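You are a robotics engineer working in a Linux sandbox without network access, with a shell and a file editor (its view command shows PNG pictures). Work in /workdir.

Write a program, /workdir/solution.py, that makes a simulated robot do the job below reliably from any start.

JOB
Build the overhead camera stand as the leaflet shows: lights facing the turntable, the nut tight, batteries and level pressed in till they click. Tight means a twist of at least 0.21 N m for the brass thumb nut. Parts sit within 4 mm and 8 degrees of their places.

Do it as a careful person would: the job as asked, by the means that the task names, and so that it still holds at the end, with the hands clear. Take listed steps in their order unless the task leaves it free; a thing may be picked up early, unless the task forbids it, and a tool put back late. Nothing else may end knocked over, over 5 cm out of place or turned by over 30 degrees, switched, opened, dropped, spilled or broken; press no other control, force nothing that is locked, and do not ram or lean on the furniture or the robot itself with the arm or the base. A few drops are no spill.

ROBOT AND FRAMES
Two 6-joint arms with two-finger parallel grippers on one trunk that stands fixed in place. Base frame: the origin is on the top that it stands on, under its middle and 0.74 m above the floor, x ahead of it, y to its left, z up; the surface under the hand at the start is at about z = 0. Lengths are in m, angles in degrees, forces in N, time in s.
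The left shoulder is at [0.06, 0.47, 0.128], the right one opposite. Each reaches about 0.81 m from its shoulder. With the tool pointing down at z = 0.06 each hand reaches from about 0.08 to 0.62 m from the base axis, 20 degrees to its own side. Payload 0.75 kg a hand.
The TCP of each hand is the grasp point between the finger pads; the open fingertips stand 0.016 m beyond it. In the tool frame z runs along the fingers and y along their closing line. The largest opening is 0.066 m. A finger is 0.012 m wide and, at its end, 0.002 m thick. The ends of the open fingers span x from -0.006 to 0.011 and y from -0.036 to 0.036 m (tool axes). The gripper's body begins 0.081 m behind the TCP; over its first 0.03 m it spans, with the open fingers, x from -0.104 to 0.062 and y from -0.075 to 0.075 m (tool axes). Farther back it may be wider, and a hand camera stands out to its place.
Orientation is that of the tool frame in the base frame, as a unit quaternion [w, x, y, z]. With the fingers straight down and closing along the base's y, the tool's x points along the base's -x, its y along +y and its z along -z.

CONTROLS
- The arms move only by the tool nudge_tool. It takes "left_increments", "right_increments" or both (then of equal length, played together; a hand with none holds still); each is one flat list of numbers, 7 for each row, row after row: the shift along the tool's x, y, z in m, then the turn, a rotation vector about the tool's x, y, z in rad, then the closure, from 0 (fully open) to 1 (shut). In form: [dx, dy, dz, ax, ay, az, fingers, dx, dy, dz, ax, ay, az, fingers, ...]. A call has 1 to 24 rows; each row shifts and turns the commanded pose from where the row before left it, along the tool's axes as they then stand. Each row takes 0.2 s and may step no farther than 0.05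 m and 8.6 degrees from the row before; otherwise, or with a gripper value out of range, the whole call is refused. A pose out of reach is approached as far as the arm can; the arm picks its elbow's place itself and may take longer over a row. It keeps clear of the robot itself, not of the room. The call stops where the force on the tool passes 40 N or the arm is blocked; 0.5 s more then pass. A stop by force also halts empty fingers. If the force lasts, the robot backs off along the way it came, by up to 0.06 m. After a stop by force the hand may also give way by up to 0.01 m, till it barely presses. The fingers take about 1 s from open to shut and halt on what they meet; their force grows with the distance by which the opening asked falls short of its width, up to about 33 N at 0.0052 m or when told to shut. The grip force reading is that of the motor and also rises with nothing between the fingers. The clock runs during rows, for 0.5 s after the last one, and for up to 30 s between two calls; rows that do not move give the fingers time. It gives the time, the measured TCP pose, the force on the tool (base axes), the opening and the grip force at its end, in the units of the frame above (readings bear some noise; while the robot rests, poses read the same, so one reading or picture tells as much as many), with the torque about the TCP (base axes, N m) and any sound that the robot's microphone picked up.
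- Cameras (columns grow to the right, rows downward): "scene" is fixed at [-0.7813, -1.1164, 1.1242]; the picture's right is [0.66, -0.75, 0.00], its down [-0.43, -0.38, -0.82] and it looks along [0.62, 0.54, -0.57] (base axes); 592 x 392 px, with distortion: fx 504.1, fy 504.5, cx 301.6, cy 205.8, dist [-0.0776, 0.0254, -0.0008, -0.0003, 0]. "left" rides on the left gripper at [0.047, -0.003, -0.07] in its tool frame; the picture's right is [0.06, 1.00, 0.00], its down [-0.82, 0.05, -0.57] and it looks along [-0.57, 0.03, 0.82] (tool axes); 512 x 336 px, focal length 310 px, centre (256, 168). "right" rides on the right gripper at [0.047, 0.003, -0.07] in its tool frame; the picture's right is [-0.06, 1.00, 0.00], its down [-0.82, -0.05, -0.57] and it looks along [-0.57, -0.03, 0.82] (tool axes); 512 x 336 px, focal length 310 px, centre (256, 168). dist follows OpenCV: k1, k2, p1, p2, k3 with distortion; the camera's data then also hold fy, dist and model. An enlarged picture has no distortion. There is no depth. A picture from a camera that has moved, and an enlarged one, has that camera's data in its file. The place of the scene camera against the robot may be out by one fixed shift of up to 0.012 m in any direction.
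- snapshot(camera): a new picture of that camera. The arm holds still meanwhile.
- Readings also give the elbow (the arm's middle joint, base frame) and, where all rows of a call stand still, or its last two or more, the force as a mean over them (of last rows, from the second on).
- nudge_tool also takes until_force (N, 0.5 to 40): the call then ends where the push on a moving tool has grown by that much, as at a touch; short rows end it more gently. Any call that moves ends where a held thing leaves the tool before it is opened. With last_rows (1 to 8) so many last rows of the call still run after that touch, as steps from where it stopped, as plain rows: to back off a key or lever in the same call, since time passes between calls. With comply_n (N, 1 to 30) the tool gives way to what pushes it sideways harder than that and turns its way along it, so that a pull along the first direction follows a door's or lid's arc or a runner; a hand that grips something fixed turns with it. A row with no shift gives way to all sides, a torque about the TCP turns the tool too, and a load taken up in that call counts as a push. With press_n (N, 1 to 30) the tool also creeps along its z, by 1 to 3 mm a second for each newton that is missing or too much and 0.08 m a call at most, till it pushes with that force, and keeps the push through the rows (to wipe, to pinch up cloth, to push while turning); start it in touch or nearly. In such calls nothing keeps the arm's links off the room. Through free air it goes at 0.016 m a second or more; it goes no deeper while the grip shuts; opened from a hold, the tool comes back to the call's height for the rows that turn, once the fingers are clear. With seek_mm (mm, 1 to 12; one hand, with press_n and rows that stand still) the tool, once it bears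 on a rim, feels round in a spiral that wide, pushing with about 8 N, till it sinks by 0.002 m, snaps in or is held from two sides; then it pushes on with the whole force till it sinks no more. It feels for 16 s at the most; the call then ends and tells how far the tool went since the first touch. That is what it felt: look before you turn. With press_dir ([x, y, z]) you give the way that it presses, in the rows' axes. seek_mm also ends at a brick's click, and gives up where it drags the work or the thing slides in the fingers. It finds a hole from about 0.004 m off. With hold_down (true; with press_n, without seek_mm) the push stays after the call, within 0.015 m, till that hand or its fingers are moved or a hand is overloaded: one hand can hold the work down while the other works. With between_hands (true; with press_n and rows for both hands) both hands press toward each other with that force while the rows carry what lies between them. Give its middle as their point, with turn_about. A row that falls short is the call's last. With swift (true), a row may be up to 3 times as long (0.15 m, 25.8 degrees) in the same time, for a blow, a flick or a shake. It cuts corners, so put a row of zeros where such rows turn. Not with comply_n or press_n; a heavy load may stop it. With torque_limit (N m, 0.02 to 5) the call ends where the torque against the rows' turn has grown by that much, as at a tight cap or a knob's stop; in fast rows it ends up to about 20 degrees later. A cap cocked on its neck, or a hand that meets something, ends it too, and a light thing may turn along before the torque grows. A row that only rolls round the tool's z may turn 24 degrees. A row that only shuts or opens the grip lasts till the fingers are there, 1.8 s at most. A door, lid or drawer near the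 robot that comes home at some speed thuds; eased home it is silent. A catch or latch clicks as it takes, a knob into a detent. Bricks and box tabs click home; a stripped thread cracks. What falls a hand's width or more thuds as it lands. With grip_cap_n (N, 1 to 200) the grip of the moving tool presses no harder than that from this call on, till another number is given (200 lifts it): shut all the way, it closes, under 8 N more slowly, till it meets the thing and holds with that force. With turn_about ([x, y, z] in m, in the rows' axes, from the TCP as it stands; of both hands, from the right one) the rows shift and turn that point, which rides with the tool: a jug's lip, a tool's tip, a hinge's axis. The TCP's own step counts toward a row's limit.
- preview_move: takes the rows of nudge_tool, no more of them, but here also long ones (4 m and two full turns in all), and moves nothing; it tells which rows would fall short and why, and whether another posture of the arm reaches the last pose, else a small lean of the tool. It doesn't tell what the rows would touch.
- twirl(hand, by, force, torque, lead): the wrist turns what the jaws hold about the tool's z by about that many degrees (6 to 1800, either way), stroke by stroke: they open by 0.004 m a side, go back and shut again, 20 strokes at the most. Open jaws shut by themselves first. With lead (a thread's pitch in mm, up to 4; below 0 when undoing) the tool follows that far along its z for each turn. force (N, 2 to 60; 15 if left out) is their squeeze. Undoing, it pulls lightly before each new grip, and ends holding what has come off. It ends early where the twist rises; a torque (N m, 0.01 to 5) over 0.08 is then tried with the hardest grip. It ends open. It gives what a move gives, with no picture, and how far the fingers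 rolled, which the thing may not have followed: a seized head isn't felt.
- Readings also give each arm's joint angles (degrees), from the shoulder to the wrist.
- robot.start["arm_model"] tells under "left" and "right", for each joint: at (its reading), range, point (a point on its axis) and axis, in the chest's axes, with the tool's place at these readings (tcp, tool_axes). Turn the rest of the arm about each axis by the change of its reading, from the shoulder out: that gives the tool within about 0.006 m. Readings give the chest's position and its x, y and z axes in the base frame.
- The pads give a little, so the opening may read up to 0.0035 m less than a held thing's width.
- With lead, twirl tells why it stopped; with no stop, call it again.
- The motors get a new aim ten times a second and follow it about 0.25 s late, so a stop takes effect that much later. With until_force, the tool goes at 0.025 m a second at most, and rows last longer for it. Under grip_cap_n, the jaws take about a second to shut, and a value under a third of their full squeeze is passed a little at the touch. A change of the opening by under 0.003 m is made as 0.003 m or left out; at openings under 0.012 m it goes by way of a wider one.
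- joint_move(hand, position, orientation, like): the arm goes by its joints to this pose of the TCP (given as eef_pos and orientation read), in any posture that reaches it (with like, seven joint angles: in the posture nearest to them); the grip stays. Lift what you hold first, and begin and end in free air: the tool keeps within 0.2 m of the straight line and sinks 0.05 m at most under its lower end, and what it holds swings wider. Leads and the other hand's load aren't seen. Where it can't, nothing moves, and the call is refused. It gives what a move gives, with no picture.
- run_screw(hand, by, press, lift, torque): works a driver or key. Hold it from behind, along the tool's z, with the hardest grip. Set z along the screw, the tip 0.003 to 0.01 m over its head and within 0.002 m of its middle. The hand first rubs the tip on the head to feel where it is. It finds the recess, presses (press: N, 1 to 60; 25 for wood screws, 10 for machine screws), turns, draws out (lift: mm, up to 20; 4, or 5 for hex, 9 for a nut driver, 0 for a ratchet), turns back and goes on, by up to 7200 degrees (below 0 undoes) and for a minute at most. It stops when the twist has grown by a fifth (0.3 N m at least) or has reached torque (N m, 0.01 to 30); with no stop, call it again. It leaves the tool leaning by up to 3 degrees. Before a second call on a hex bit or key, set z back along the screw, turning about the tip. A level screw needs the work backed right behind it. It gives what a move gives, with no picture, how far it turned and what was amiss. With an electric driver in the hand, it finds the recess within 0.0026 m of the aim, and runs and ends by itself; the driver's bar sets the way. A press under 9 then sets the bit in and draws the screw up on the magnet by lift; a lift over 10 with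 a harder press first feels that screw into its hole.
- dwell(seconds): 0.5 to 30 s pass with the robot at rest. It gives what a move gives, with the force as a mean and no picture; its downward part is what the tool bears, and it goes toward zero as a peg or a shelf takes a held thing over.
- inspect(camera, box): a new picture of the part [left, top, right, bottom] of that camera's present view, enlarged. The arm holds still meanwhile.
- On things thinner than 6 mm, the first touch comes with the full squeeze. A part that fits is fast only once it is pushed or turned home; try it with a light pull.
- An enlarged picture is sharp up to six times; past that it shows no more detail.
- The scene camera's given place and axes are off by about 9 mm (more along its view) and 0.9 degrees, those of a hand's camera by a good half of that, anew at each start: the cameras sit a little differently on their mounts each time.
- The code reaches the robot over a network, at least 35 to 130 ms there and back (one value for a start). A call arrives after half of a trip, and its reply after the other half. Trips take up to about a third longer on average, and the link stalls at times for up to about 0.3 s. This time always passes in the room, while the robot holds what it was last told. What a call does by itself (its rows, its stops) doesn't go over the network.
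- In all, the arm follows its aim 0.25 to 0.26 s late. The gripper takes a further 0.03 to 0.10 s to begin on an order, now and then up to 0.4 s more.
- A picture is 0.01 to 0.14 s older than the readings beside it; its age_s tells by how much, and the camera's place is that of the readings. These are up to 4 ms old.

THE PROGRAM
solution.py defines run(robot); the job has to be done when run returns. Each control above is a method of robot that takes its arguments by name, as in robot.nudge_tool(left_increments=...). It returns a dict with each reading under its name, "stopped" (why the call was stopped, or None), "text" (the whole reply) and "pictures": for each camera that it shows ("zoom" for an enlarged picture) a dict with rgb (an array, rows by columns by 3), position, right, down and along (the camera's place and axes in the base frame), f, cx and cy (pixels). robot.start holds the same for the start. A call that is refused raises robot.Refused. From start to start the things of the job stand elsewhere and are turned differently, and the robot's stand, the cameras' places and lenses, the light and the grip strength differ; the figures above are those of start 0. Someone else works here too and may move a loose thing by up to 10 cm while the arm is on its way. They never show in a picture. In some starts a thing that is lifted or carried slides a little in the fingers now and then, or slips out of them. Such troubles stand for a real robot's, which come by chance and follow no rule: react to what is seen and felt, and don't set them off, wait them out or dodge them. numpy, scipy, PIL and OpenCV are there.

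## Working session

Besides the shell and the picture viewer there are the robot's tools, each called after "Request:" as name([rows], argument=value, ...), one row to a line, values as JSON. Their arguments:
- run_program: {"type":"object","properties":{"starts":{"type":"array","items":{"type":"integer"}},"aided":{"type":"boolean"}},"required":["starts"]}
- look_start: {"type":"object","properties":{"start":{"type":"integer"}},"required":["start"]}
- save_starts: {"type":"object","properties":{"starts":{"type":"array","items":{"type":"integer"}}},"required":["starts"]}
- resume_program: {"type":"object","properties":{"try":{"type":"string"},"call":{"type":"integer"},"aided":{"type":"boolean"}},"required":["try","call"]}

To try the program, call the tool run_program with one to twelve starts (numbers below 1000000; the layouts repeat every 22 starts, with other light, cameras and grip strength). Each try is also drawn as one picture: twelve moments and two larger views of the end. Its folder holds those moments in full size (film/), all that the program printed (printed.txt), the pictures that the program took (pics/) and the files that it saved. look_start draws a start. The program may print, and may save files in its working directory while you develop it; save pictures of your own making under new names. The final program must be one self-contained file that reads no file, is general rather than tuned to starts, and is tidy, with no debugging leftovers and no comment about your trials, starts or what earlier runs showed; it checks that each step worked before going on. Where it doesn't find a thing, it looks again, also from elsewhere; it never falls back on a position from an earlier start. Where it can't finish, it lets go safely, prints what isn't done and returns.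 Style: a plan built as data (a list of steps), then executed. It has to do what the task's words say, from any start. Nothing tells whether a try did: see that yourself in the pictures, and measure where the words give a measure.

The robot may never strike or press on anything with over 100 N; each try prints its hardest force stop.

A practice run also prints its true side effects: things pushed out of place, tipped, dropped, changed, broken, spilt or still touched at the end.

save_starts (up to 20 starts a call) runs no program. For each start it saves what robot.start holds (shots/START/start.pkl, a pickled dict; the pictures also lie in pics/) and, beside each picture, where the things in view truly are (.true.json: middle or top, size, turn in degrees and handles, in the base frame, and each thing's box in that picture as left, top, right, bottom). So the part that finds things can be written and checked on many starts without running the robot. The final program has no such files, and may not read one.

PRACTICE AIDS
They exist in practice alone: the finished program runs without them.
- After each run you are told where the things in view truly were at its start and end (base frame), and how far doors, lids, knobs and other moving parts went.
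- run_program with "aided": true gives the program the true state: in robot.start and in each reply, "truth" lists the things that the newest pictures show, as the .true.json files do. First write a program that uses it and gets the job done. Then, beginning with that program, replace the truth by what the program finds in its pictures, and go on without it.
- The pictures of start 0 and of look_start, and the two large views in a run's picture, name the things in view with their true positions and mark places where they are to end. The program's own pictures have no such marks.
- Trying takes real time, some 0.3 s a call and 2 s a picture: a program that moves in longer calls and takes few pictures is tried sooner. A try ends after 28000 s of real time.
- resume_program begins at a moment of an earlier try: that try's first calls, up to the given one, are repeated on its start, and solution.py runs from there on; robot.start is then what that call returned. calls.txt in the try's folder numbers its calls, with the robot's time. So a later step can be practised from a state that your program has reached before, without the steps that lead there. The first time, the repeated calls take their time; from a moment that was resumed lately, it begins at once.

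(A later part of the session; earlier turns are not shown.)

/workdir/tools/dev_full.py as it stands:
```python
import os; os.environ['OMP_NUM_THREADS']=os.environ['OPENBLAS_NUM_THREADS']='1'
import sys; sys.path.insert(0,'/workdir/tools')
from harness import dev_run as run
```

```bash
cd /workdir && cat src/m_mend.py src/i_route.py
```

```text
# ---------------------------------------------------------------- mending what went wrong

SLID_IN_HAND = (7, 0.5, 7, 1.5, 18, 1.5)
RUN_UP = 12.0
PUSHING_TILTS = np.array([*turn("y", [0, 20, -20, 40, -40, 55, -55]), *turn("x", [22, -22])])
PUSHING = all_round(DOWN @ PUSHING_TILTS, 30) @ shift(*-TIP)


def withdraw(cell, arm):
    """Takes a hand out of a tight place, upward or along its fingers, whichever leaves more room."""
    arm.strain = np.zeros(6)
    if not arm.held and arm.closure == 1:
        arm.set_jaws(arm.gap + 12)
    obstacles, share, paths = cell.obstacles(arm) + cell.ghosts(), np.linspace(0, 1, 8), []
    for up, back in ((55, 0), (0, 50), (35, 35)):
        path = arm.joints_for(shift(z=up * share) @ arm.goal_pose() @ shift(z=-back * share))
        leeway = np.minimum.accumulate(arm.leeway(path))
        paths.append(path[leeway > min(leeway[0], 0) - 1])
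    rooms = [cell.room(arm, path, arm.gap, obstacles, arm.held) for path in paths]
    if rooms[0][0] < 15:
        arm.move(paths[np.argmax([np.sum(room + 5) for room in rooms])])


def lay_aside(cell, arm):
    """Lets go of the held thing, turned as it is, just over the nearest free place on the table."""
    thing, hand, (x0, x1, y0, y1) = arm.held, arm.frame.pose, cell.table
    points = np.vstack([carry(hand, np.vstack([LOWEST_POINTS, TIP])), carry(thing.world(), thing.kind.cloud.points)])
    places = grid(np.arange(x0 + 80, x1 - 80, 25), np.arange(y0 + 80, y1 - 80, 25), [6 - points[:, 2].min()])
    moves = places - [*thing.middle()[:2], 0]
    hands = shift(*moves[np.argsort(np.linalg.norm(moves, axis=1))].T) @ hand
    hands = hands[np.isfinite(reach_cost(arm, shift(z=10) @ hands, LIFT))]
    hands = hands[cell.room(arm, arm.kinematics.solve(hands), arm.gap + 14, cell.obstacles(arm)[1:], thing, 25) > 24]
    if len(hands):
        cell.travel(arm, arm.kinematics.solve(shift(z=LIFT) @ hands[0]))
        arm.follow(arm.line(arm.goal_pose(), hands[0], 5), until_force=TOUCH)
    thing.rested = thing.world()
    cell.lose(thing)
    let_go(arm, arm.gap + 14)


def pushers(cell, thing, others, way, length):
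    """(cost, arm, hand's first pose) for the best way of each arm to push a thing that far with its shut fingers."""
    points = carry(thing.world(), thing.shape.edges.point) - thing.middle()
    behind = np.min(points @ way, where=np.abs(points @ np.cross(way, UP)) < 7, initial=0) - RUN_UP
    hands = shift(*thing.middle() + behind * way - 2 * UP) @ PUSHING
    room = room_between(sum(hand_clouds(hands, 0), []), [(thing.shape, thing.world())], np.full(len(hands), 3.0))
    hands = hands[room > 1]
    stroke = np.linspace(0, length + RUN_UP, 4)[:, None] * way
    course = shift(*np.vstack([stroke, [LIFT / 2 * UP, LIFT * UP, stroke[-1] + LIFT * UP]]).T)[:, None] @ hands
    for arm in cell.arms:
        costs = reach_cost(arm, course[[0, 3]], LIFT).max(0) + cell.aversion(hands)
        for poses in course:
            fine = np.isfinite(costs)
            room = cell.room(arm, arm.kinematics.solve(poses[fine]), 0, others, enough=8)
            costs[fine] += np.where(room > 0.5, (8 - room) / 16, np.inf)
        if np.isfinite(costs).any():
            yield costs.min(), arm, hands[np.argmin(costs)]


def shoves(cell, route):
    """(cost, arm, hand's first pose, way, length) for open pushes; cheap ones leave the thing easy to take."""
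    thing, lengths = route.thing, np.arange(0, 121, 10)
    others = [(each.shape, each.world()) for each in cell.things if each not in cell.family(thing)]
    others += cell.fixtures[1:] + list(cell.feet.values())
    longest = thing.world()[:2, np.argmax(thing.shape.high - thing.shape.low)]
    for way in turn("z", np.arctan2(*longest[::-1]) / DEG + np.arange(0, 360, 15))[:, :3, 0]:
        poses = shift(*(lengths[:, None] * way).T) @ thing.world()
        room = room_between([(thing.kind.cloud, shift(z=4) @ poses)], others, np.full(len(poses), 9.0))
        free = (np.minimum.accumulate(room) > min(room[0], 0) - 3) & in_the_open(cell, carry(poses, thing.shape.middle))
        for length, pose in zip(lengths[3::3][free[3::3]], poses[3::3][free[3::3]]):
            there = Stations(route, pose[None], LIFT)
            there.check(0)
            left = min(there.cost.min(), 12) - min(np.isfinite(there.cost).sum() / len(thing.twins), 8) / 4
            for cost, arm, hand in pushers(cell, thing, others, way, length):
                yield cost + left + abs(length - 60) / 100, arm, hand, way, length


def shove(cell, route):
    """Pushes a thing that no hand can take out of its tight spot, with the shut fingers."""
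    choices, thing = list(shoves(cell, route)), route.thing
    if choices:
        _, arm, hand, way, length = min(choices, key=lambda choice: choice[0])
        cell.shunned.append(hand)
        cell.travel(arm, arm.kinematics.solve(shift(z=LIFT) @ hand))
        arm.set_jaws(0)
        arm.settle(shift(z=LIFT) @ hand, shift(z=LIFT - 20) @ hand, TIP, 1.2)
        arm.run_in(shift(z=LIFT) @ hand, hand)
        thing.lie_at(shift(*length * way) @ thing.world())
        cell.lose(thing)
        arm.move(arm.line(hand, shift(*(length + RUN_UP - 3) * way) @ hand, 5), until_force=TOUCH)
        arm.glide(shift(*LIFT * UP - 6 * way) @ arm.goal_pose())


def check_grip(cell, arm):
    """Finds out whether a hand still holds its thing."""
    arm.send([arm.aim] * 3)
    arm.held_gap = arm.gap
    if arm.gap < 1:
        cell.lose(arm.held)
        arm.held = None


def retrace(cell, thing):
    """Looks again for a thing that seemed to be missing, and first for what it stands on."""
    arm = cell.holder(thing)
    if arm:
        pad = inverse(thing.pose) @ shift(*PAD)
        thing.anchor(thing.pose, spread(SLID_IN_HAND, pad), arm.frame)
        try:
            examine(cell, thing)
            thing.anchor(thing.pose, spread(IN_HAND, inverse(thing.pose) @ shift(*PAD)), arm.frame)
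        except Missing:
            lay_aside(cell, arm)
        return
    try:
        for each in thing.lineage()[::-1]:
            examine(cell, each)
    except Missing as missing:
        cell.lose(missing.thing)


def account_for(cell):
    """Finds the lost things, and looks again at those that may have been knocked."""
    cleared = {thing for thing in cell.things if thing.kind is LEAFLET or cell.holder(thing)}
    while cell.lost or cell.suspects:
        thing = next(iter(cell.lost or cell.suspects))
        if thing in cell.lost:
            find(cell, thing, cell.lost[thing], 110)
            del cell.lost[thing]
        elif cell.suspects.pop(0) not in cleared:
            retrace(cell, thing)
        cleared.add(thing)


def mend(cell, trouble, stubborn):
    """Frees the hands after a trouble and finds out where everything is. A stubborn thing is measured afresh."""
    for arm in cell.arms:
        if arm.held:
            check_grip(cell, arm)
    for arm in cell.arms:
        withdraw(cell, arm)
    if isinstance(trouble, Missing) and trouble.thing not in cell.lost:
        retrace(cell, trouble.thing)
    if isinstance(trouble, Stuck):
        stubborn = trouble.route.thing
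        if not cell.holder(stubborn):
            shove(cell, trouble.route)
    fresh = stubborn in cell.lost
    account_for(cell)
    if stubborn and cell.holder(stubborn):
        lay_aside(cell, cell.holder(stubborn))
    elif stubborn and not fresh:
        cell.lose(stubborn)
# ---------------------------------------------------------------- choosing hands, grips and ways to pass a thing on

RELAY_COST, HANDOVER_COST = 4.0, 5.0
LOWEST_POINTS = np.vstack([solid.high for solid in HAND.solids] + [solid.low for solid in HAND.solids])
AIR_PLACES = shift(x=[250, 200, 300], z=[260, 340, 340])
AIR_TURNS = np.array([np.eye(4), *turn("x", [-90, -45, 45, 90]), *turn("y", [-90, -45, 45, 90])])
Move = namedtuple("Move", "arm grip width to pose")


class Stuck(Trouble):
    """No chain of grips takes a thing to its place."""

    def __init__(self, route):
        super().__init__(f"no way to take the {route.thing.name} to its place")
        self.route = route


def reach_cost(arm, hands, lift):
    """How awkward each hand pose is, with its way in along the fingers and its way up."""
    cost = np.full(hands.shape[:-2], np.inf)
    fine = (hands[..., 2, 2] < 0.15) & ((hands[..., 2, :3] @ LOWEST_POINTS.T).min(-1) + hands[..., 2, 3] > 8)
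    hands = hands[fine]
    joints = arm.kinematics.solve(np.array([hands, hands @ shift(z=-STAND_OFF), shift(z=lift) @ hands]))
    leeway = np.where(np.ptp(joints, axis=0).max(-1) < 60, arm.leeway(joints).min(0), 0)
    stretch = np.maximum(np.linalg.norm(hands[:, :2, 3] - arm.kinematics.shoulder[:2], axis=1) - 500, 0)
    awkward = ((180 - lean(hands)) / 45) ** 2 + (joints[0, :, 3] / 70) ** 2 + (stretch / 130) ** 2
    cost[fine] = np.where(leeway > 3, awkward + 12 / np.maximum(leeway, 1), np.inf)
    return cost


class Stations:
    """Poses of a thing, with the cost of holding it there for each pose, arm, twin and grip."""

    def __init__(self, route, poses, lift):
        self.route, self.poses, self.lift, self.checked = route, poses, lift, set()
        self.cost = np.array([[reach_cost(arm, self.hands(index), lift) for arm in route.cell.arms]
                              for index in range(len(poses))], np.float32).reshape(-1, 2, *route.holds.shape[:2])

    def hands(self, index):
        return self.poses[index] @ self.route.holds

    def check(self, index, with_other_arm=False):
        """Adds what is in the way at one station to its costs. Tells whether that was new."""
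        if index in self.checked:
            return False
        self.checked.add(index)
        cell, thing = self.route.cell, self.route.thing
        shut = thing.kind.widths
        wide, widest = opening(shut), np.full(len(shut), WIDEST)
        for arm, cost in zip(cell.arms, self.cost[index]):
            obstacles = cell.obstacles(arm, [thing], alone=not with_other_arm)
            for up, back, gaps in ((0, 0, wide), (0, 0, shut), (0, STAND_OFF / 2, wide), (0, STAND_OFF, widest),
                                   (self.lift / 2, 0, wide), (self.lift, 0, wide)):
                fine = np.nonzero(np.isfinite(cost))
                hands = shift(z=up) @ self.hands(index)[fine] @ shift(z=-back)
                room = cell.room(arm, arm.kinematics.solve(hands), gaps[fine[1]], obstacles, enough=12)
                cost[fine] += np.where(room > 1, 0.6 * (1 - room / 12) ** 2, np.inf)
            cost += cell.aversion(self.hands(index))
        return True


class Route:
    """The cheapest chain of grips that takes a thing to a pose, if need be by the table or from hand to hand."""

    def __init__(self, cell, thing, goal, lift, keep_grip):
        self.cell, self.thing = cell, thing
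        self.grips, self.holder, self.keep_grip = thing.kind.grips.copy(), cell.holder(thing), keep_grip
        if keep_grip:
            distance, angle = gap_between(thing.twins[:, None] @ self.grips, inverse(thing.pose))
            twin, self.present = np.unravel_index(np.argmin(distance + angle), distance.shape)
            thing.turn_over(thing.twins[twin])
            self.grips[self.present] = inverse(thing.pose)
        self.holds = thing.twins[:, None] @ self.grips
        self.seat = Stations(self, goal[None], lift)
        self.seat.check(0)
        self.table = self.air = self.clash = None

    def first_costs(self):
        """The cost of starting with each arm, twin and grip."""
        cost = np.full(self.seat.cost.shape[1:], np.inf)
        if self.keep_grip:
            cost[self.cell.arms.index(self.holder), 0, self.present] = 0
            return cost
        start = Stations(self, self.thing.world()[None], 0 if self.holder else self.cell.lift_for(self.thing))
        if self.holder:
            start.cost[0, self.cell.arms.index(self.holder)] = np.inf
        start.check(0, with_other_arm=bool(self.holder))
        return start.cost[0] + self.thing.kind.grip_costs

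    def table_poses(self):
        """Ways to set the thing down on free spots, spread over the part of the table that the arms share best."""
        cell, kind, (x0, x1, y0, y1) = self.cell, self.thing.kind, self.cell.table
        spots = grid(np.arange(x0 + 60, x1 - 60, 30), np.arange(max(y0 + 60, -480), min(y1 - 60, 480), 30))
        poses = shift(*spots.T)[:, None] @ all_round(kind.rests, 45)
        obstacles = cell.obstacles(cell.arms[0], [self.thing], alone=True)[1:] + [cell.feet[cell.arms[0]]]
        room = room_between([(kind.cloud, poses.reshape(-1, 4, 4))], obstacles, np.full(poses.size // 16, 35.0))
        room = room.reshape(poses.shape[:2])
        farthest = np.max([np.linalg.norm(spots - arm.kinematics.shoulder[:2], axis=1) for arm in cell.arms], 0)
        chosen = []
        for index in np.argsort(farthest - 4 * room.max(1, initial=0)):
            if np.any(room[index] > 14) and np.all(np.linalg.norm(spots[chosen] - spots[index], axis=1) > 70):
                chosen.append(index)
        return poses[chosen[:14]][room[chosen[:14]] > 14]

    def add_relays(self):
        self.table = Stations(self, self.table_poses(), LIFT)
        self.table.cost[lean(self.table.poses) > 45] += 1
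        poses = AIR_PLACES[:, None, None] @ turn("z", np.arange(0, 360, 45))[:, None] @ AIR_TURNS
        self.air = Stations(self, poses.reshape(-1, 4, 4) @ shift(*-self.thing.shape.middle), 0)
        distance = np.linalg.norm(carry(self.grips, PAD)[:, None, None] - carry(self.holds, PAD), axis=-1)
        apart = np.einsum("gi,thi->gth", self.grips[:, :3, 2], self.holds[..., :3, 2]) < 0.4
        crossed = np.abs(np.einsum("gi,thi->gth", self.grips[:, :3, 1], self.holds[..., :3, 1])) < 0.3
        self.clash = np.where(apart & (crossed | (distance > 20)), 0, np.inf).astype(np.float32)
        self.cleared = set()

    def check_clash(self, grip):
        """Rules out the second hand's grips that would meet the first hand. Tells whether that was new."""
        if grip in self.cleared:
            return False
        self.cleared.add(grip)
        fine, widths = np.nonzero(np.isfinite(self.clash[grip])), self.thing.kind.widths
        second = sum(hand_clouds(self.holds[fine], opening(widths[fine[1]])), [])
        first = [(HAND, self.grips[grip])] + [
            (FINGERS[side], self.grips[grip] @ shift(y=side * widths[grip] / 2)) for side in FINGERS]
        room = room_between(second, first, np.full(len(fine[0]), 16.0))
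        self.clash[grip][fine] = np.where(room > 7, 1 - room / 16, np.inf)
        return True

    def taking(self, stations, rest):
        return stations.cost + (rest + self.thing.kind.grip_costs).astype(np.float32)[:, None]

    def onward(self, rest):
        """Given the cost still to come for each arm and grip: that of going by each table and air station first."""
        taking_up = self.taking(self.table, rest).min((1, 2, 3))
        by_table = self.table.cost.min(2) + taking_up[:, None, None] + RELAY_COST
        by_air = self.air.cost[:, :, 0] + HANDOVER_COST
        for giver in (0, 1):
            taking = self.taking(self.air, rest)[:, 1 - giver].reshape(len(by_air), -1)
            best = np.argsort(taking, 1)[:, :60]
            both = self.clash.reshape(len(self.grips), -1)[:, best] + np.take_along_axis(taking, best, 1)
            by_air[:, giver] += both.min(2).T
        return {"table": (self.table, by_table), "air": (self.air, by_air)}

    def chain(self, first):
        """The cheapest moves by the costs known so far, each as (arm, twin, grip, to, stations, index)."""
        levels = [{"seat": (self.seat, self.seat.cost.min(2))}]
        rests = [self.seat.cost[0].min(1)]
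        for _ in range(3 if self.table else 0):
            levels.append({**levels[0], **self.onward(rests[-1])})
            rests.append(np.concatenate([cost for _, cost in levels[-1].values()]).min(0))
        total, moves = first + rests.pop()[:, None], []
        if np.isinf(total).all():
            raise Stuck(self)
        while True:
            (arm, twin, grip), ways = np.unravel_index(np.argmin(total), total.shape), levels.pop()
            to = min(ways, key=lambda name: ways[name][1][:, arm, grip].min(initial=np.inf))
            stations, index = ways[to][0], np.argmin(ways[to][1][:, arm, grip])
            moves.append((arm, twin, grip, to, stations, index))
            if to == "seat":
                return moves
            total = self.taking(stations, rests.pop())[index]
            if to == "air":
                total[arm], total[1 - arm] = np.inf, total[1 - arm] + self.clash[grip]

    def best(self):
        """The next move: which arm holds the thing how, and where it takes it."""
        first, direct = self.first_costs(), self.seat.cost[0].min(1)[:, None]
        if not (first + direct).min() < first.min() + direct.min() + RELAY_COST:
            self.add_relays()
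        moves = self.chain(first)
        while any([stations.check(index) | (to == "air" and self.check_clash(grip))
                   for _, _, grip, to, stations, index in moves]):
            moves = self.chain(first)
        (arm, twin, grip, to, stations, index), thing = moves[0], self.thing
        pose = stations.poses[index] @ thing.twins[0 if to == "air" else np.argmin(stations.cost[index, arm, :, grip])]
        return Move(self.cell.arms[arm], self.holds[twin, grip], thing.kind.widths[grip], to, pose)
```

```bash
cd /workdir && cmp solution.py /tmp/solution_037.py && cat > solution.py <<'EOF'
import numpy as np
def run(robot):
    print(robot.start["text"])
    print({k: v for k, v in robot.start.get("arm_model", {}).get("left", {}).items() if k == "range"})
EOF
sed -n 425,475p runs/037_start15/calls.txt | tr '\n' ';'
```

```text
425 836.0 s nudge_tool;426 836.7 s nudge_tool;427 838.5 s nudge_tool;428 844.0 s nudge_tool;429 844.8 s joint_move;430 844.8 s inspect;431 846.1 s nudge_tool;432 846.8 s nudge_tool;433 848.1 s nudge_tool;434 853.6 s nudge_tool;435 854.4 s joint_move;436 854.4 s inspect;437 855.6 s nudge_tool;438 856.3 s nudge_tool;439 858.1 s nudge_tool;440 860.2 s nudge_tool;441 861.4 s nudge_tool;442 862.2 s joint_move;443 862.2 s inspect;444 867.0 s nudge_tool;445 867.0 s inspect;446 870.4 s nudge_tool;447 870.5 s inspect;448 891.5 s nudge_tool;449 891.6 s inspect;450 894.2 s nudge_tool;451 894.3 s inspect;452 899.6 s nudge_tool;453 899.7 s inspect;454 923.1 s nudge_tool;455 923.2 s inspect;456 924.4 s nudge_tool;457 925.2 s nudge_tool;458 926.4 s nudge_tool;459 932.4 s nudge_tool;460 933.1 s joint_move;461 933.1 s inspect;462 934.3 s nudge_tool;463 935.0 s nudge_tool;464 936.6 s nudge_tool;465 942.7 s nudge_tool;466 943.4 s joint_move;467 943.5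 s inspect;468 944.7 s nudge_tool;469 945.4 s nudge_tool;470 946.8 s nudge_tool;471 952.8 s nudge_tool;472 953.5 s joint_move;473 953.5 s inspect;474 954.8 s nudge_tool;475 955.5 s nudge_tool;
```

Request:
resume_program(try="037_start15", call=507, aided=true)

```text
start 15: the program ran to its end; ended at 1044 s after 0 calls; force stops 0; side effects: none; picture: runs/038_start15/film.png
truly, at the start (base frame, m): stand base middle [0.267, 0.122, 0.031], turned 4.0 degrees; turntable middle [0.289, -0.128, 0.014], turned 73.0 degrees; camera column middle [0.361, 0.495, 0.1], turned -74.0 degrees; camera arm middle [0.42, 0.304, 0.009], turned -109.0 degrees; small camera middle [0.124, -0.124, 0.025], turned 161.0 degrees; light post middle [0.308, 0.48, 0.046], turned -74.0 degrees; panel light middle [0.208, 0.541, 0.025], turned -126.0 degrees; daylight diffuser middle [0.198, -0.308, 0.038], turned -110.0 degrees; light post middle [0.413, 0.51, 0.046], turned -74.0 degrees; panel light middle [0.231, 0.293, 0.025], turned 49.0 degrees; daylight diffuser middle [0.239, -0.323, 0.038], turned -110.0 degrees; black bounce card middle [0.322, -0.353, 0.049], turned -110.0 degrees; brass thumb nut middle [0.189, -0.032, 0.008], turned 4.0 degrees; bubble level middle [0.462, -0.395, 0.008], turned 113.0 degrees; light battery middle [0.427, -0.048, 0.007], turned -7.0 degrees; light battery middle [0.406, 0.631, 0.007], turned 145.0 degrees
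truly, at the end (base frame, m): stand base middle [0.267, 0.122, 0.031], turned 4.0 degrees; turntable middle [0.268, 0.095, 0.025], turned -107.0 degrees; camera column middle [0.361, 0.495, 0.1], turned -74.0 degrees; camera arm middle [0.42, 0.304, 0.009], turned -109.0 degrees; small camera middle [0.124, -0.124, 0.025], turned 161.0 degrees; light post middle [0.144, 0.086, 0.051], turned -86.0 degrees; panel light middle [0.208, 0.541, 0.025], turned -126.0 degrees; daylight diffuser middle [0.198, -0.308, 0.038], turned -110.0 degrees; light post middle [0.394, 0.102, 0.051], turned 94.0 degrees; panel light middle [0.138, 0.086, 0.1], turned 94.0 degrees; daylight diffuser middle [0.24, -0.323, 0.038], turned -110.0 degrees; white bounce card middle [0.192, 0.171, 0.054], turned 39.0 degrees; black bounce card middle [0.335, 0.176, 0.053], turned -31.0 degrees; brass thumb nut middle [0.189, -0.032, 0.008], turned 4.0 degrees; bubble level middle [0.462, -0.395, 0.008], turned 113.0 degrees; light battery middle [0.427, -0.048, 0.007], turned -7.0 degrees
t: 1044.4
left_eef_pos: [0.2267, 0.5308, 0.0855]
left_orientation: [-0.092, 0.913, -0.313, -0.246]
left_wrist_force: [-0.8, -0.5, -2.5]
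left_torque: [0.02, -0.08, -0.04]
left_finger_gap: 0.0659
left_gripper_force: 0.1
left_joint angles: [0.8, -10.9, 0.0, 136.8, -18.8, 79.2, 150.6]
left_elbow: [0.0621, 0.47, 0.4341]
right_eef_pos: [0.1538, -0.0728, 0.3126]
right_orientation: [-0.227, 0.15, 0.897, 0.348]
right_wrist_force: [0.9, -0.4, -0.1]
right_torque: [-0.01, 0.02, 0.03]
right_finger_gap: 0.0655
right_gripper_force: 0.0
right_joint angles: [59.2, -10.9, 0.0, 99.1, 42.6, 65.3, 69.1]
right_elbow: [0.0611, -0.4681, 0.434]
left joints allow a turn about the tool's z of: [320.0, -20.0]
chest position: [0.0, 0.0, 0.128]
chest axes: [[1.0, 0.0, 0.0], [0.0, 1.0, 0.0], [0.0, 0.0, 1.0]]
{'range': [[-175.0, 175.0], [-104.0, 70.0], [0.0, 0.0], [2.0, 178.0], [-175.0, 175.0], [-105.0, 126.0], [-175.0, 175.0]]}
```

```bash
cd /workdir && cp /tmp/solution_037.py solution.py && ls runs | tail -3 && cat runs/038_start15/printed.txt | tail -5; sed -n 495,512p runs/037_start15/calls.txt; cat tools/build.py
```

```text
037_start20
037_start21
038_start15
right_elbow: [0.0611, -0.4681, 0.434]
left joints allow a turn about the tool's z of: [320.0, -20.0]
chest position: [0.0, 0.0, 0.128]
chest axes: [[1.0, 0.0, 0.0], [0.0, 1.0, 0.0], [0.0, 0.0, 1.0]]
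{'range': [[-175.0, 175.0], [-104.0, 70.0], [0.0, 0.0], [2.0, 178.0], [-175.0, 175.0], [-105.0, 126.0], [-175.0, 175.0]]}
495 1028.2 s nudge_tool
496 1030.8 s nudge_tool
497 1031.5 s joint_move
498 1031.6 s snapshot
499 1032.8 s nudge_tool
500 1033.5 s nudge_tool
501 1035.3 s nudge_tool
502 1036.0 s nudge_tool
503 1037.8 s nudge_tool
504 1037.9 s snapshot
505 1039.1 s nudge_tool
506 1042.3 s nudge_tool
507 1044.4 s nudge_tool
508 1045.2 s nudge_tool
509 1048.4 s nudge_tool
510 1049.1 s nudge_tool
511 1051.9 s nudge_tool
"""concatenate src/*.py into solution.py"""
import glob
head=open('/workdir/src/head.txt').read()
open('/workdir/solution.py','w').write(head+'\n\n'.join(open(f).read() for f in sorted(glob.glob('/workdir/src/[a-z]_*.py'))))
```

```bash
cd /workdir; cp /tmp/solution_037.py keep_037.py; for k in 16 19 21 17; do echo == $k; uniq -c runs/037_start$k/printed.txt; done; grep -h -o "!.*reach.*" runs/*/log.txt | cut -c1-420 | sed 's/^! [0-9]* //' | sort | uniq -c | sort -rn | head -20
```

```text
== 16
     15 Trouble: the left arm was stopped (out of reach)
      1 Trouble: the left arm was stopped (stopped in row 10 (left hand): the force on the tool changed by as much as was asked; the commanded pose now lies on the row's line, as far along as the tool got)
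      1 The left battery clicked in.
      1 The right battery clicked in.
      1 The nut holds a twist of 0.32 N m.
      1 The level clicked in.
      1 The camera stand is built.
== 19
      1 Trouble: the left arm was stopped (out of reach)
      1 The left battery clicked in.
      1 The right battery clicked in.
      1 The nut holds a twist of 0.39 N m.
      1 The level clicked in.
      1 The camera stand is built.
== 21
      1 The left battery clicked in.
      1 The right battery clicked in.
      1 Trouble: the right arm can't reach there
      1 Trouble: the left arm can't reach there
      1 The nut holds a twist of 0.43 N m.
      1 The level clicked in.
      1 The camera stand is built.
== 17
      1 Trouble: no way to take the panel light to its place
      1 The left battery clicked in.
      1 The right battery clicked in.
      1 The nut holds a twist of 0.39 N m.
      1 The level clicked in.
      1 The camera stand is built.
      6 nudge_tool None left hand out of reach, approached as far as the arm can: row 19 (row 19: joint 6 at its end (1 is at the shoulder); short by 0.001 m and 5.0 degrees)|left joints allow a turn about the tool's z of: [350.0, 0.0]
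      2 nudge_tool None left hand out of reach, approached as far as the arm can: row 19 (row 19: joint 6 at its end (1 is at the shoulder); short by 0.002 m and 6.0 degrees)|left joints allow a turn about the tool's z of: [350.0, 0.0]
      1 nudge_tool None right hand out of reach, approached as far as the arm can: row 3 (row 3: joint 5 at its end (1 is at the shoulder); short by 0.017 m and 2.0 degrees)|right joints allow a turn about the tool's z of: [110.0, -240.0]
      1 nudge_tool None right hand out of reach, approached as far as the arm can: row 11 (row 11: the arm is stretched; short by 0.004 m and 7.0 degrees)|right joints allow a turn about the tool's z of: [260.0, -90.0]
      1 nudge_tool None right hand out of reach, approached as far as the arm can: row 10 (row 10: the arm would meet the robot's body; short by 0.011 m and 5.0 degrees)|right joints allow a turn about the tool's z of: [130.0, 0.0]
      1 nudge_tool None left hand out of reach, approached as far as the arm can: row 8 (row 8: the arm would meet the robot's body; short by 0.004 m and 0.0 degrees)|left joints allow a turn about the tool's z of: [0.0, -160.0]
      1 nudge_tool None left hand out of reach, approached as far as the arm can: row 7 (row 7: the arm would meet the robot's body; short by 0.004 m and 0.0 degrees)|left joints allow a turn about the tool's z of: [270.0, 0.0]
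      1 nudge_tool None left hand out of reach, approached as far as the arm can: row 6 (row 6: the arm would meet the robot's body; short by 0.004 m and 0.0 degrees)|left joints allow a turn about the tool's z of: [0.0, 0.0]
      1 nudge_tool None left hand out of reach, approached as far as the arm can: row 21 (row 21: joint 6 at its end (1 is at the shoulder); short by 0.002 m and 6.0 degrees)|left joints allow a turn about the tool's z of: [350.0, 0.0]
      1 nudge_tool None left hand out of reach, approached as far as the arm can: row 19 (row 19: joint 6 at its end (1 is at the shoulder); short by 0.001 m and 7.0 degrees)|left joints allow a turn about the tool's z of: [350.0, 0.0]
      1 nudge_tool None left hand out of reach, approached as far as the arm can: row 19 (row 19: joint 6 at its end (1 is at the shoulder); short by 0.001 m and 6.0 degrees)|left joints allow a turn about the tool's z of: [350.0, 0.0]
      1 nudge_tool None left hand out of reach, approached as far as the arm can: row 1 (row 1: joint 6 at its end (1 is at the shoulder); short by 0.01 m and 2.0 degrees)|left joints allow a turn about the tool's z of: [350.0, 0.0]
```

```bash
cd /workdir && cp tools/dev_full.py solution.py
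```

```text
(no output)
```

Request:
run_program(starts=[15,16,19,21], aided=true)

```text
start 15: the program ran to its end; ended at 2561 s after 1446 calls; force stops 0; side effects: none; picture: runs/039_start15/film.png
truly, at the start (base frame, m): stand base middle [0.267, 0.122, 0.031], turned 4.0 degrees; turntable middle [0.289, -0.128, 0.014], turned 73.0 degrees; camera column middle [0.361, 0.495, 0.1], turned -74.0 degrees; camera arm middle [0.42, 0.304, 0.009], turned -109.0 degrees; small camera middle [0.124, -0.124, 0.025], turned 161.0 degrees; light post middle [0.308, 0.48, 0.046], turned -74.0 degrees; panel light middle [0.208, 0.541, 0.025], turned -126.0 degrees; daylight diffuser middle [0.198, -0.308, 0.038], turned -110.0 degrees; light post middle [0.413, 0.51, 0.046], turned -74.0 degrees; panel light middle [0.231, 0.293, 0.025], turned 49.0 degrees; daylight diffuser middle [0.239, -0.323, 0.038], turned -110.0 degrees; black bounce card middle [0.322, -0.353, 0.049], turned -110.0 degrees; brass thumb nut middle [0.189, -0.032, 0.008], turned 4.0 degrees; bubble level middle [0.462, -0.395, 0.008], turned 113.0 degrees; light battery middle [0.427, -0.048, 0.007], turned -7.0 degrees; light battery middle [0.406, 0.631, 0.007], turned 145.0 degrees
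truly, at the end (base frame, m): stand base middle [0.267, 0.122, 0.031], turned 4.0 degrees; turntable middle [0.268, 0.095, 0.025], turned -103.0 degrees; camera column middle [0.262, 0.198, 0.105], turned -86.0 degrees; camera arm middle [0.266, 0.14, 0.179], turned 3.0 degrees; small camera middle [0.268, 0.092, 0.185], turned -176.0 degrees; light post middle [0.143, 0.086, 0.051], turned -86.0 degrees; panel light middle [0.208, 0.541, 0.025], turned -126.0 degrees; light post middle [0.394, 0.102, 0.051], turned 95.0 degrees; panel light middle [0.134, 0.085, 0.1], turned 94.0 degrees; daylight diffuser middle [0.154, 0.087, 0.115], turned 94.0 degrees; white bounce card middle [0.193, 0.166, 0.053], turned 39.0 degrees; black bounce card middle [0.337, 0.182, 0.053], turned -31.0 degrees; brass thumb nut middle [0.262, 0.196, 0.192], turned -75.0 degrees; bubble level middle [0.265, 0.147, 0.191], turned 109.0 degrees; light battery middle [0.115, 0.084, 0.113], turned -86.0 degrees; light battery middle [0.406, 0.631, 0.007], turned 145.0 degrees
Trouble: the left arm was stopped (out of reach)
Trouble: the left arm was stopped (out of reach)
Trouble: the left arm was stopped (out of reach)
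Trouble: the left arm was stopped (out of reach)
Trouble: the left arm was stopped (out of reach)
Trouble: the left arm was stopped (out of reach)
Trouble: the left arm was stopped (out of reach)
Trouble: the left arm was stopped (out of reach)
Trouble: the left arm was stopped (out of reach)
Trouble: the left arm was stopped (out of reach)
Trouble: the left arm was stopped (out of reach)
Trouble: the left arm was stopped (out of reach)
Trouble: the left arm was stopped (out of reach)
FAILURE too many troubles, the last: the left arm was stopped (out of reach)
The left battery clicked in.
Trouble: the left arm was stopped (stopped in row 5 (left hand): the force on the tool changed by as much as was asked; the commanded pose now lies on the row's line, as far along as the tool got)
Trouble: the left arm was stopped (stopped in row 5 (left hand): the force on the tool changed by as much as was asked; the commanded pose now lies on the row's line, as far along as the tool got)
The nut holds a twist of 0.38 N m.
The level clicked in.
The camera stand is built.

start 16: the program ran to its end; ended at 2758 s after 1476 calls; force stops 0; side effects: none; picture: runs/039_start16/film.png
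truly, at the start (base frame, m): stand base middle [0.281, 0.116, 0.031], turned -94.0 degrees; turntable middle [0.101, -0.146, 0.014], turned 85.0 degrees; camera column middle [0.364, 0.57, 0.1], turned -57.0 degrees; camera arm middle [0.268, 0.354, 0.009], turned -87.0 degrees; small camera middle [0.349, -0.112, 0.025], turned 173.0 degrees; light post middle [0.318, 0.539, 0.046], turned -57.0 degrees; panel light middle [0.225, 0.487, 0.025], turned 140.0 degrees; daylight diffuser middle [0.231, -0.244, 0.038], turned -92.0 degrees; light post middle [0.41, 0.6, 0.046], turned -57.0 degrees; panel light middle [0.104, 0.329, 0.025], turned 80.0 degrees; daylight diffuser middle [0.275, -0.246, 0.038], turned -92.0 degrees; white bounce card middle [0.319, -0.248, 0.049], turned -92.0 degrees; black bounce card middle [0.363, -0.249, 0.049], turned -92.0 degrees; brass thumb nut middle [0.092, -0.288, 0.008], turned 87.0 degrees; bubble level middle [0.113, 0.225, 0.008], turned -124.0 degrees; light battery middle [0.057, 0.607, 0.007], turned -123.0 degrees
truly, at the end (base frame, m): stand base middle [0.281, 0.116, 0.031], turned -94.0 degrees; turntable middle [0.254, 0.118, 0.025], turned -23.0 degrees; camera column middle [0.357, 0.109, 0.105], turned 176.0 degrees; camera arm middle [0.299, 0.113, 0.179], turned -94.0 degrees; small camera middle [0.25, 0.117, 0.185], turned -95.0 degrees; light post middle [0.245, -0.008, 0.051], turned -94.0 degrees; panel light middle [0.263, 0.253, 0.1], turned -4.0 degrees; daylight diffuser middle [0.262, 0.233, 0.115], turned -4.0 degrees; light post middle [0.262, 0.243, 0.051], turned -94.0 degrees; panel light middle [0.244, -0.018, 0.1], turned 176.0 degrees; daylight diffuser middle [0.246, 0.002,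 0.115], turned -4.0 degrees; white bounce card middle [0.338, 0.184, 0.054], turned 121.0 degrees; black bounce card middle [0.326, 0.043, 0.053], turned -129.0 degrees; brass thumb nut middle [0.355, 0.109, 0.192], turned 132.0 degrees; bubble level middle [0.305, 0.112, 0.191], turned 46.0 degrees; light battery middle [0.264, 0.271, 0.113], turned -4.0 degrees
Trouble: the left arm was stopped (out of reach)
Trouble: the left arm was stopped (out of reach)
Trouble: the left arm was stopped (out of reach)
Trouble: the left arm was stopped (out of reach)
Trouble: the left arm was stopped (out of reach)
Trouble: the left arm was stopped (out of reach)
Trouble: the left arm was stopped (out of reach)
Trouble: the left arm was stopped (out of reach)
Trouble: the left arm was stopped (out of reach)
Trouble: the left arm was stopped (out of reach)
Trouble: the left arm was stopped (out of reach)
Trouble: the left arm was stopped (out of reach)
Trouble: the left arm was stopped (out of reach)
The left battery clicked in.
The right battery clicked in.
The nut holds a twist of 0.40 N m.
The level clicked in.
The camera stand is built.

start 19: the program ran to its end; ended at 2582 s after 1435 calls; force stops 0; side effects: none; picture: runs/039_start19/film.png
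truly, at the start (base frame, m): stand base middle [0.321, -0.117, 0.031], turned 91.0 degrees; turntable middle [0.276, -0.38, 0.014], turned -82.0 degrees; camera column middle [0.259, 0.336, 0.1], turned -73.0 degrees; camera arm middle [0.293, 0.123, 0.009], turned -71.0 degrees; small camera middle [0.412, -0.325, 0.025], turned -111.0 degrees; light post middle [0.206, 0.32, 0.046], turned -73.0 degrees; panel light middle [0.487, 0.179, 0.025], turned -103.0 degrees; daylight diffuser middle [0.242, -0.545, 0.038], turned -87.0 degrees; light post middle [0.311, 0.352, 0.046], turned -73.0 degrees; panel light middle [0.56, 0.259, 0.025], turned -172.0 degrees; daylight diffuser middle [0.286, -0.543, 0.038], turned -87.0 degrees; white bounce card middle [0.329, -0.54, 0.049], turned -87.0 degrees; black bounce card middle [0.373, -0.537, 0.049], turned -87.0 degrees; brass thumb nut middle [0.497, -0.456, 0.008], turned 6.0 degrees; bubble level middle [0.091, -0.193, 0.008], turned -75.0 degrees; light battery middle [0.117, -0.054, 0.007], turned 46.0 degrees
truly, at the end (base frame, m): stand base middle [0.321, -0.117, 0.031], turned 91.0 degrees; turntable middle [0.348, -0.116, 0.025], turned 30.0 degrees; camera column middle [0.244, -0.118, 0.105], turned -89.0 degrees; camera arm middle [0.302, -0.117, 0.179], turned 90.0 degrees; small camera middle [0.351, -0.117, 0.185], turned -89.0 degrees; light post middle [0.35, -0.242, 0.051], turned 1.0 degrees; panel light middle [0.351, -0.252, 0.1], turned -179.0 degrees; daylight diffuser middle [0.35, -0.232, 0.115], turned 1.0 degrees; light post middle [0.346, 0.009, 0.051], turned 91.0 degrees; panel light middle [0.346, 0.019, 0.1], turned 1.0 degrees; daylight diffuser middle [0.347, -0.001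, 0.115], turned -179.0 degrees; white bounce card middle [0.267, -0.193, 0.053], turned 126.0 degrees; black bounce card middle [0.264, -0.044, 0.053], turned 56.0 degrees; brass thumb nut middle [0.246, -0.118, 0.192], turned 159.0 degrees; bubble level middle [0.296, -0.117, 0.191], turned 61.0 degrees; light battery middle [0.351, -0.27, 0.113], turned -179.0 degrees
Trouble: the left arm was stopped (out of reach)
The left battery clicked in.
The right battery clicked in.
The nut holds a twist of 0.44 N m.
The level clicked in.
The camera stand is built.

start 21: the program ran to its end; ended at 2726 s after 1530 calls; force stops 0; side effects: none; picture: runs/039_start21/film.png
truly, at the start (base frame, m): stand base middle [0.315, 0.001, 0.031], turned -94.0 degrees; turntable middle [0.244, -0.295, 0.014], turned -172.0 degrees; camera column middle [0.339, 0.303, 0.1], turned -81.0 degrees; camera arm middle [0.092, 0.156, 0.009], turned 11.0 degrees; small camera middle [0.214, -0.403, 0.025], turned 148.0 degrees; light post middle [0.285, 0.294, 0.046], turned -81.0 degrees; panel light middle [0.113, 0.315, 0.025], turned -107.0 degrees; daylight diffuser middle [0.359, -0.334, 0.038], turned -107.0 degrees; light post middle [0.394, 0.311, 0.046], turned -81.0 degrees; panel light middle [0.323, 0.473, 0.025], turned 4.0 degrees; daylight diffuser middle [0.401, -0.347, 0.038], turned -107.0 degrees; white bounce card middle [0.443, -0.36, 0.049], turned -107.0 degrees; black bounce card middle [0.485, -0.372, 0.049], turned -107.0 degrees; brass thumb nut middle [0.478, -0.218, 0.008], turned -115.0 degrees; bubble level middle [0.143, -0.33, 0.008], turned 0.0 degrees; light battery middle [0.581, 0.378, 0.007], turned 124.0 degrees
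truly, at the end (base frame, m): stand base middle [0.315, 0.001, 0.031], turned -94.0 degrees; turntable middle [0.288, 0.002, 0.025], turned 27.0 degrees; camera column middle [0.391, -0.005, 0.105], turned -94.0 degrees; camera arm middle [0.333, -0.002, 0.179], turned -94.0 degrees; small camera middle [0.285, 0.001, 0.185], turned 85.0 degrees; panel light middle [0.279, -0.133, 0.1], turned 176.0 degrees; daylight diffuser middle [0.297, 0.118, 0.115], turned 176.0 degrees; light post middle [0.296, 0.128, 0.051], turned 86.0 degrees; panel light middle [0.297, 0.138, 0.1], turned -4.0 degrees; daylight diffuser middle [0.28, -0.113, 0.115], turned -4.0 degrees; white bounce card middle [0.373, 0.069, 0.054], turned -59.0 degrees; black bounce card middle [0.363, -0.074, 0.054], turned 51.0 degrees; brass thumb nut middle [0.389, -0.006, 0.192], turned -26.0 degrees; bubble level middle [0.34, -0.003, 0.191], turned -164.0 degrees; light battery middle [0.299, 0.156, 0.113], turned 176.0 degrees; light battery middle [0.278, -0.151, 0.113], turned 176.0 degrees
Trouble: the panel light is not where it was
Trouble: the left arm was stopped (stopped in row 7 (left hand): the held thing left the tool; the commanded pose is now the measured one)
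The left battery clicked in.
The right battery clicked in.
Trouble: the left arm was stopped (stopped in row 9 (left hand): the held thing left the tool; the commanded pose is now the measured one)
The nut holds a twist of 0.43 N m.
The level clicked in.
The camera stand is built.
```

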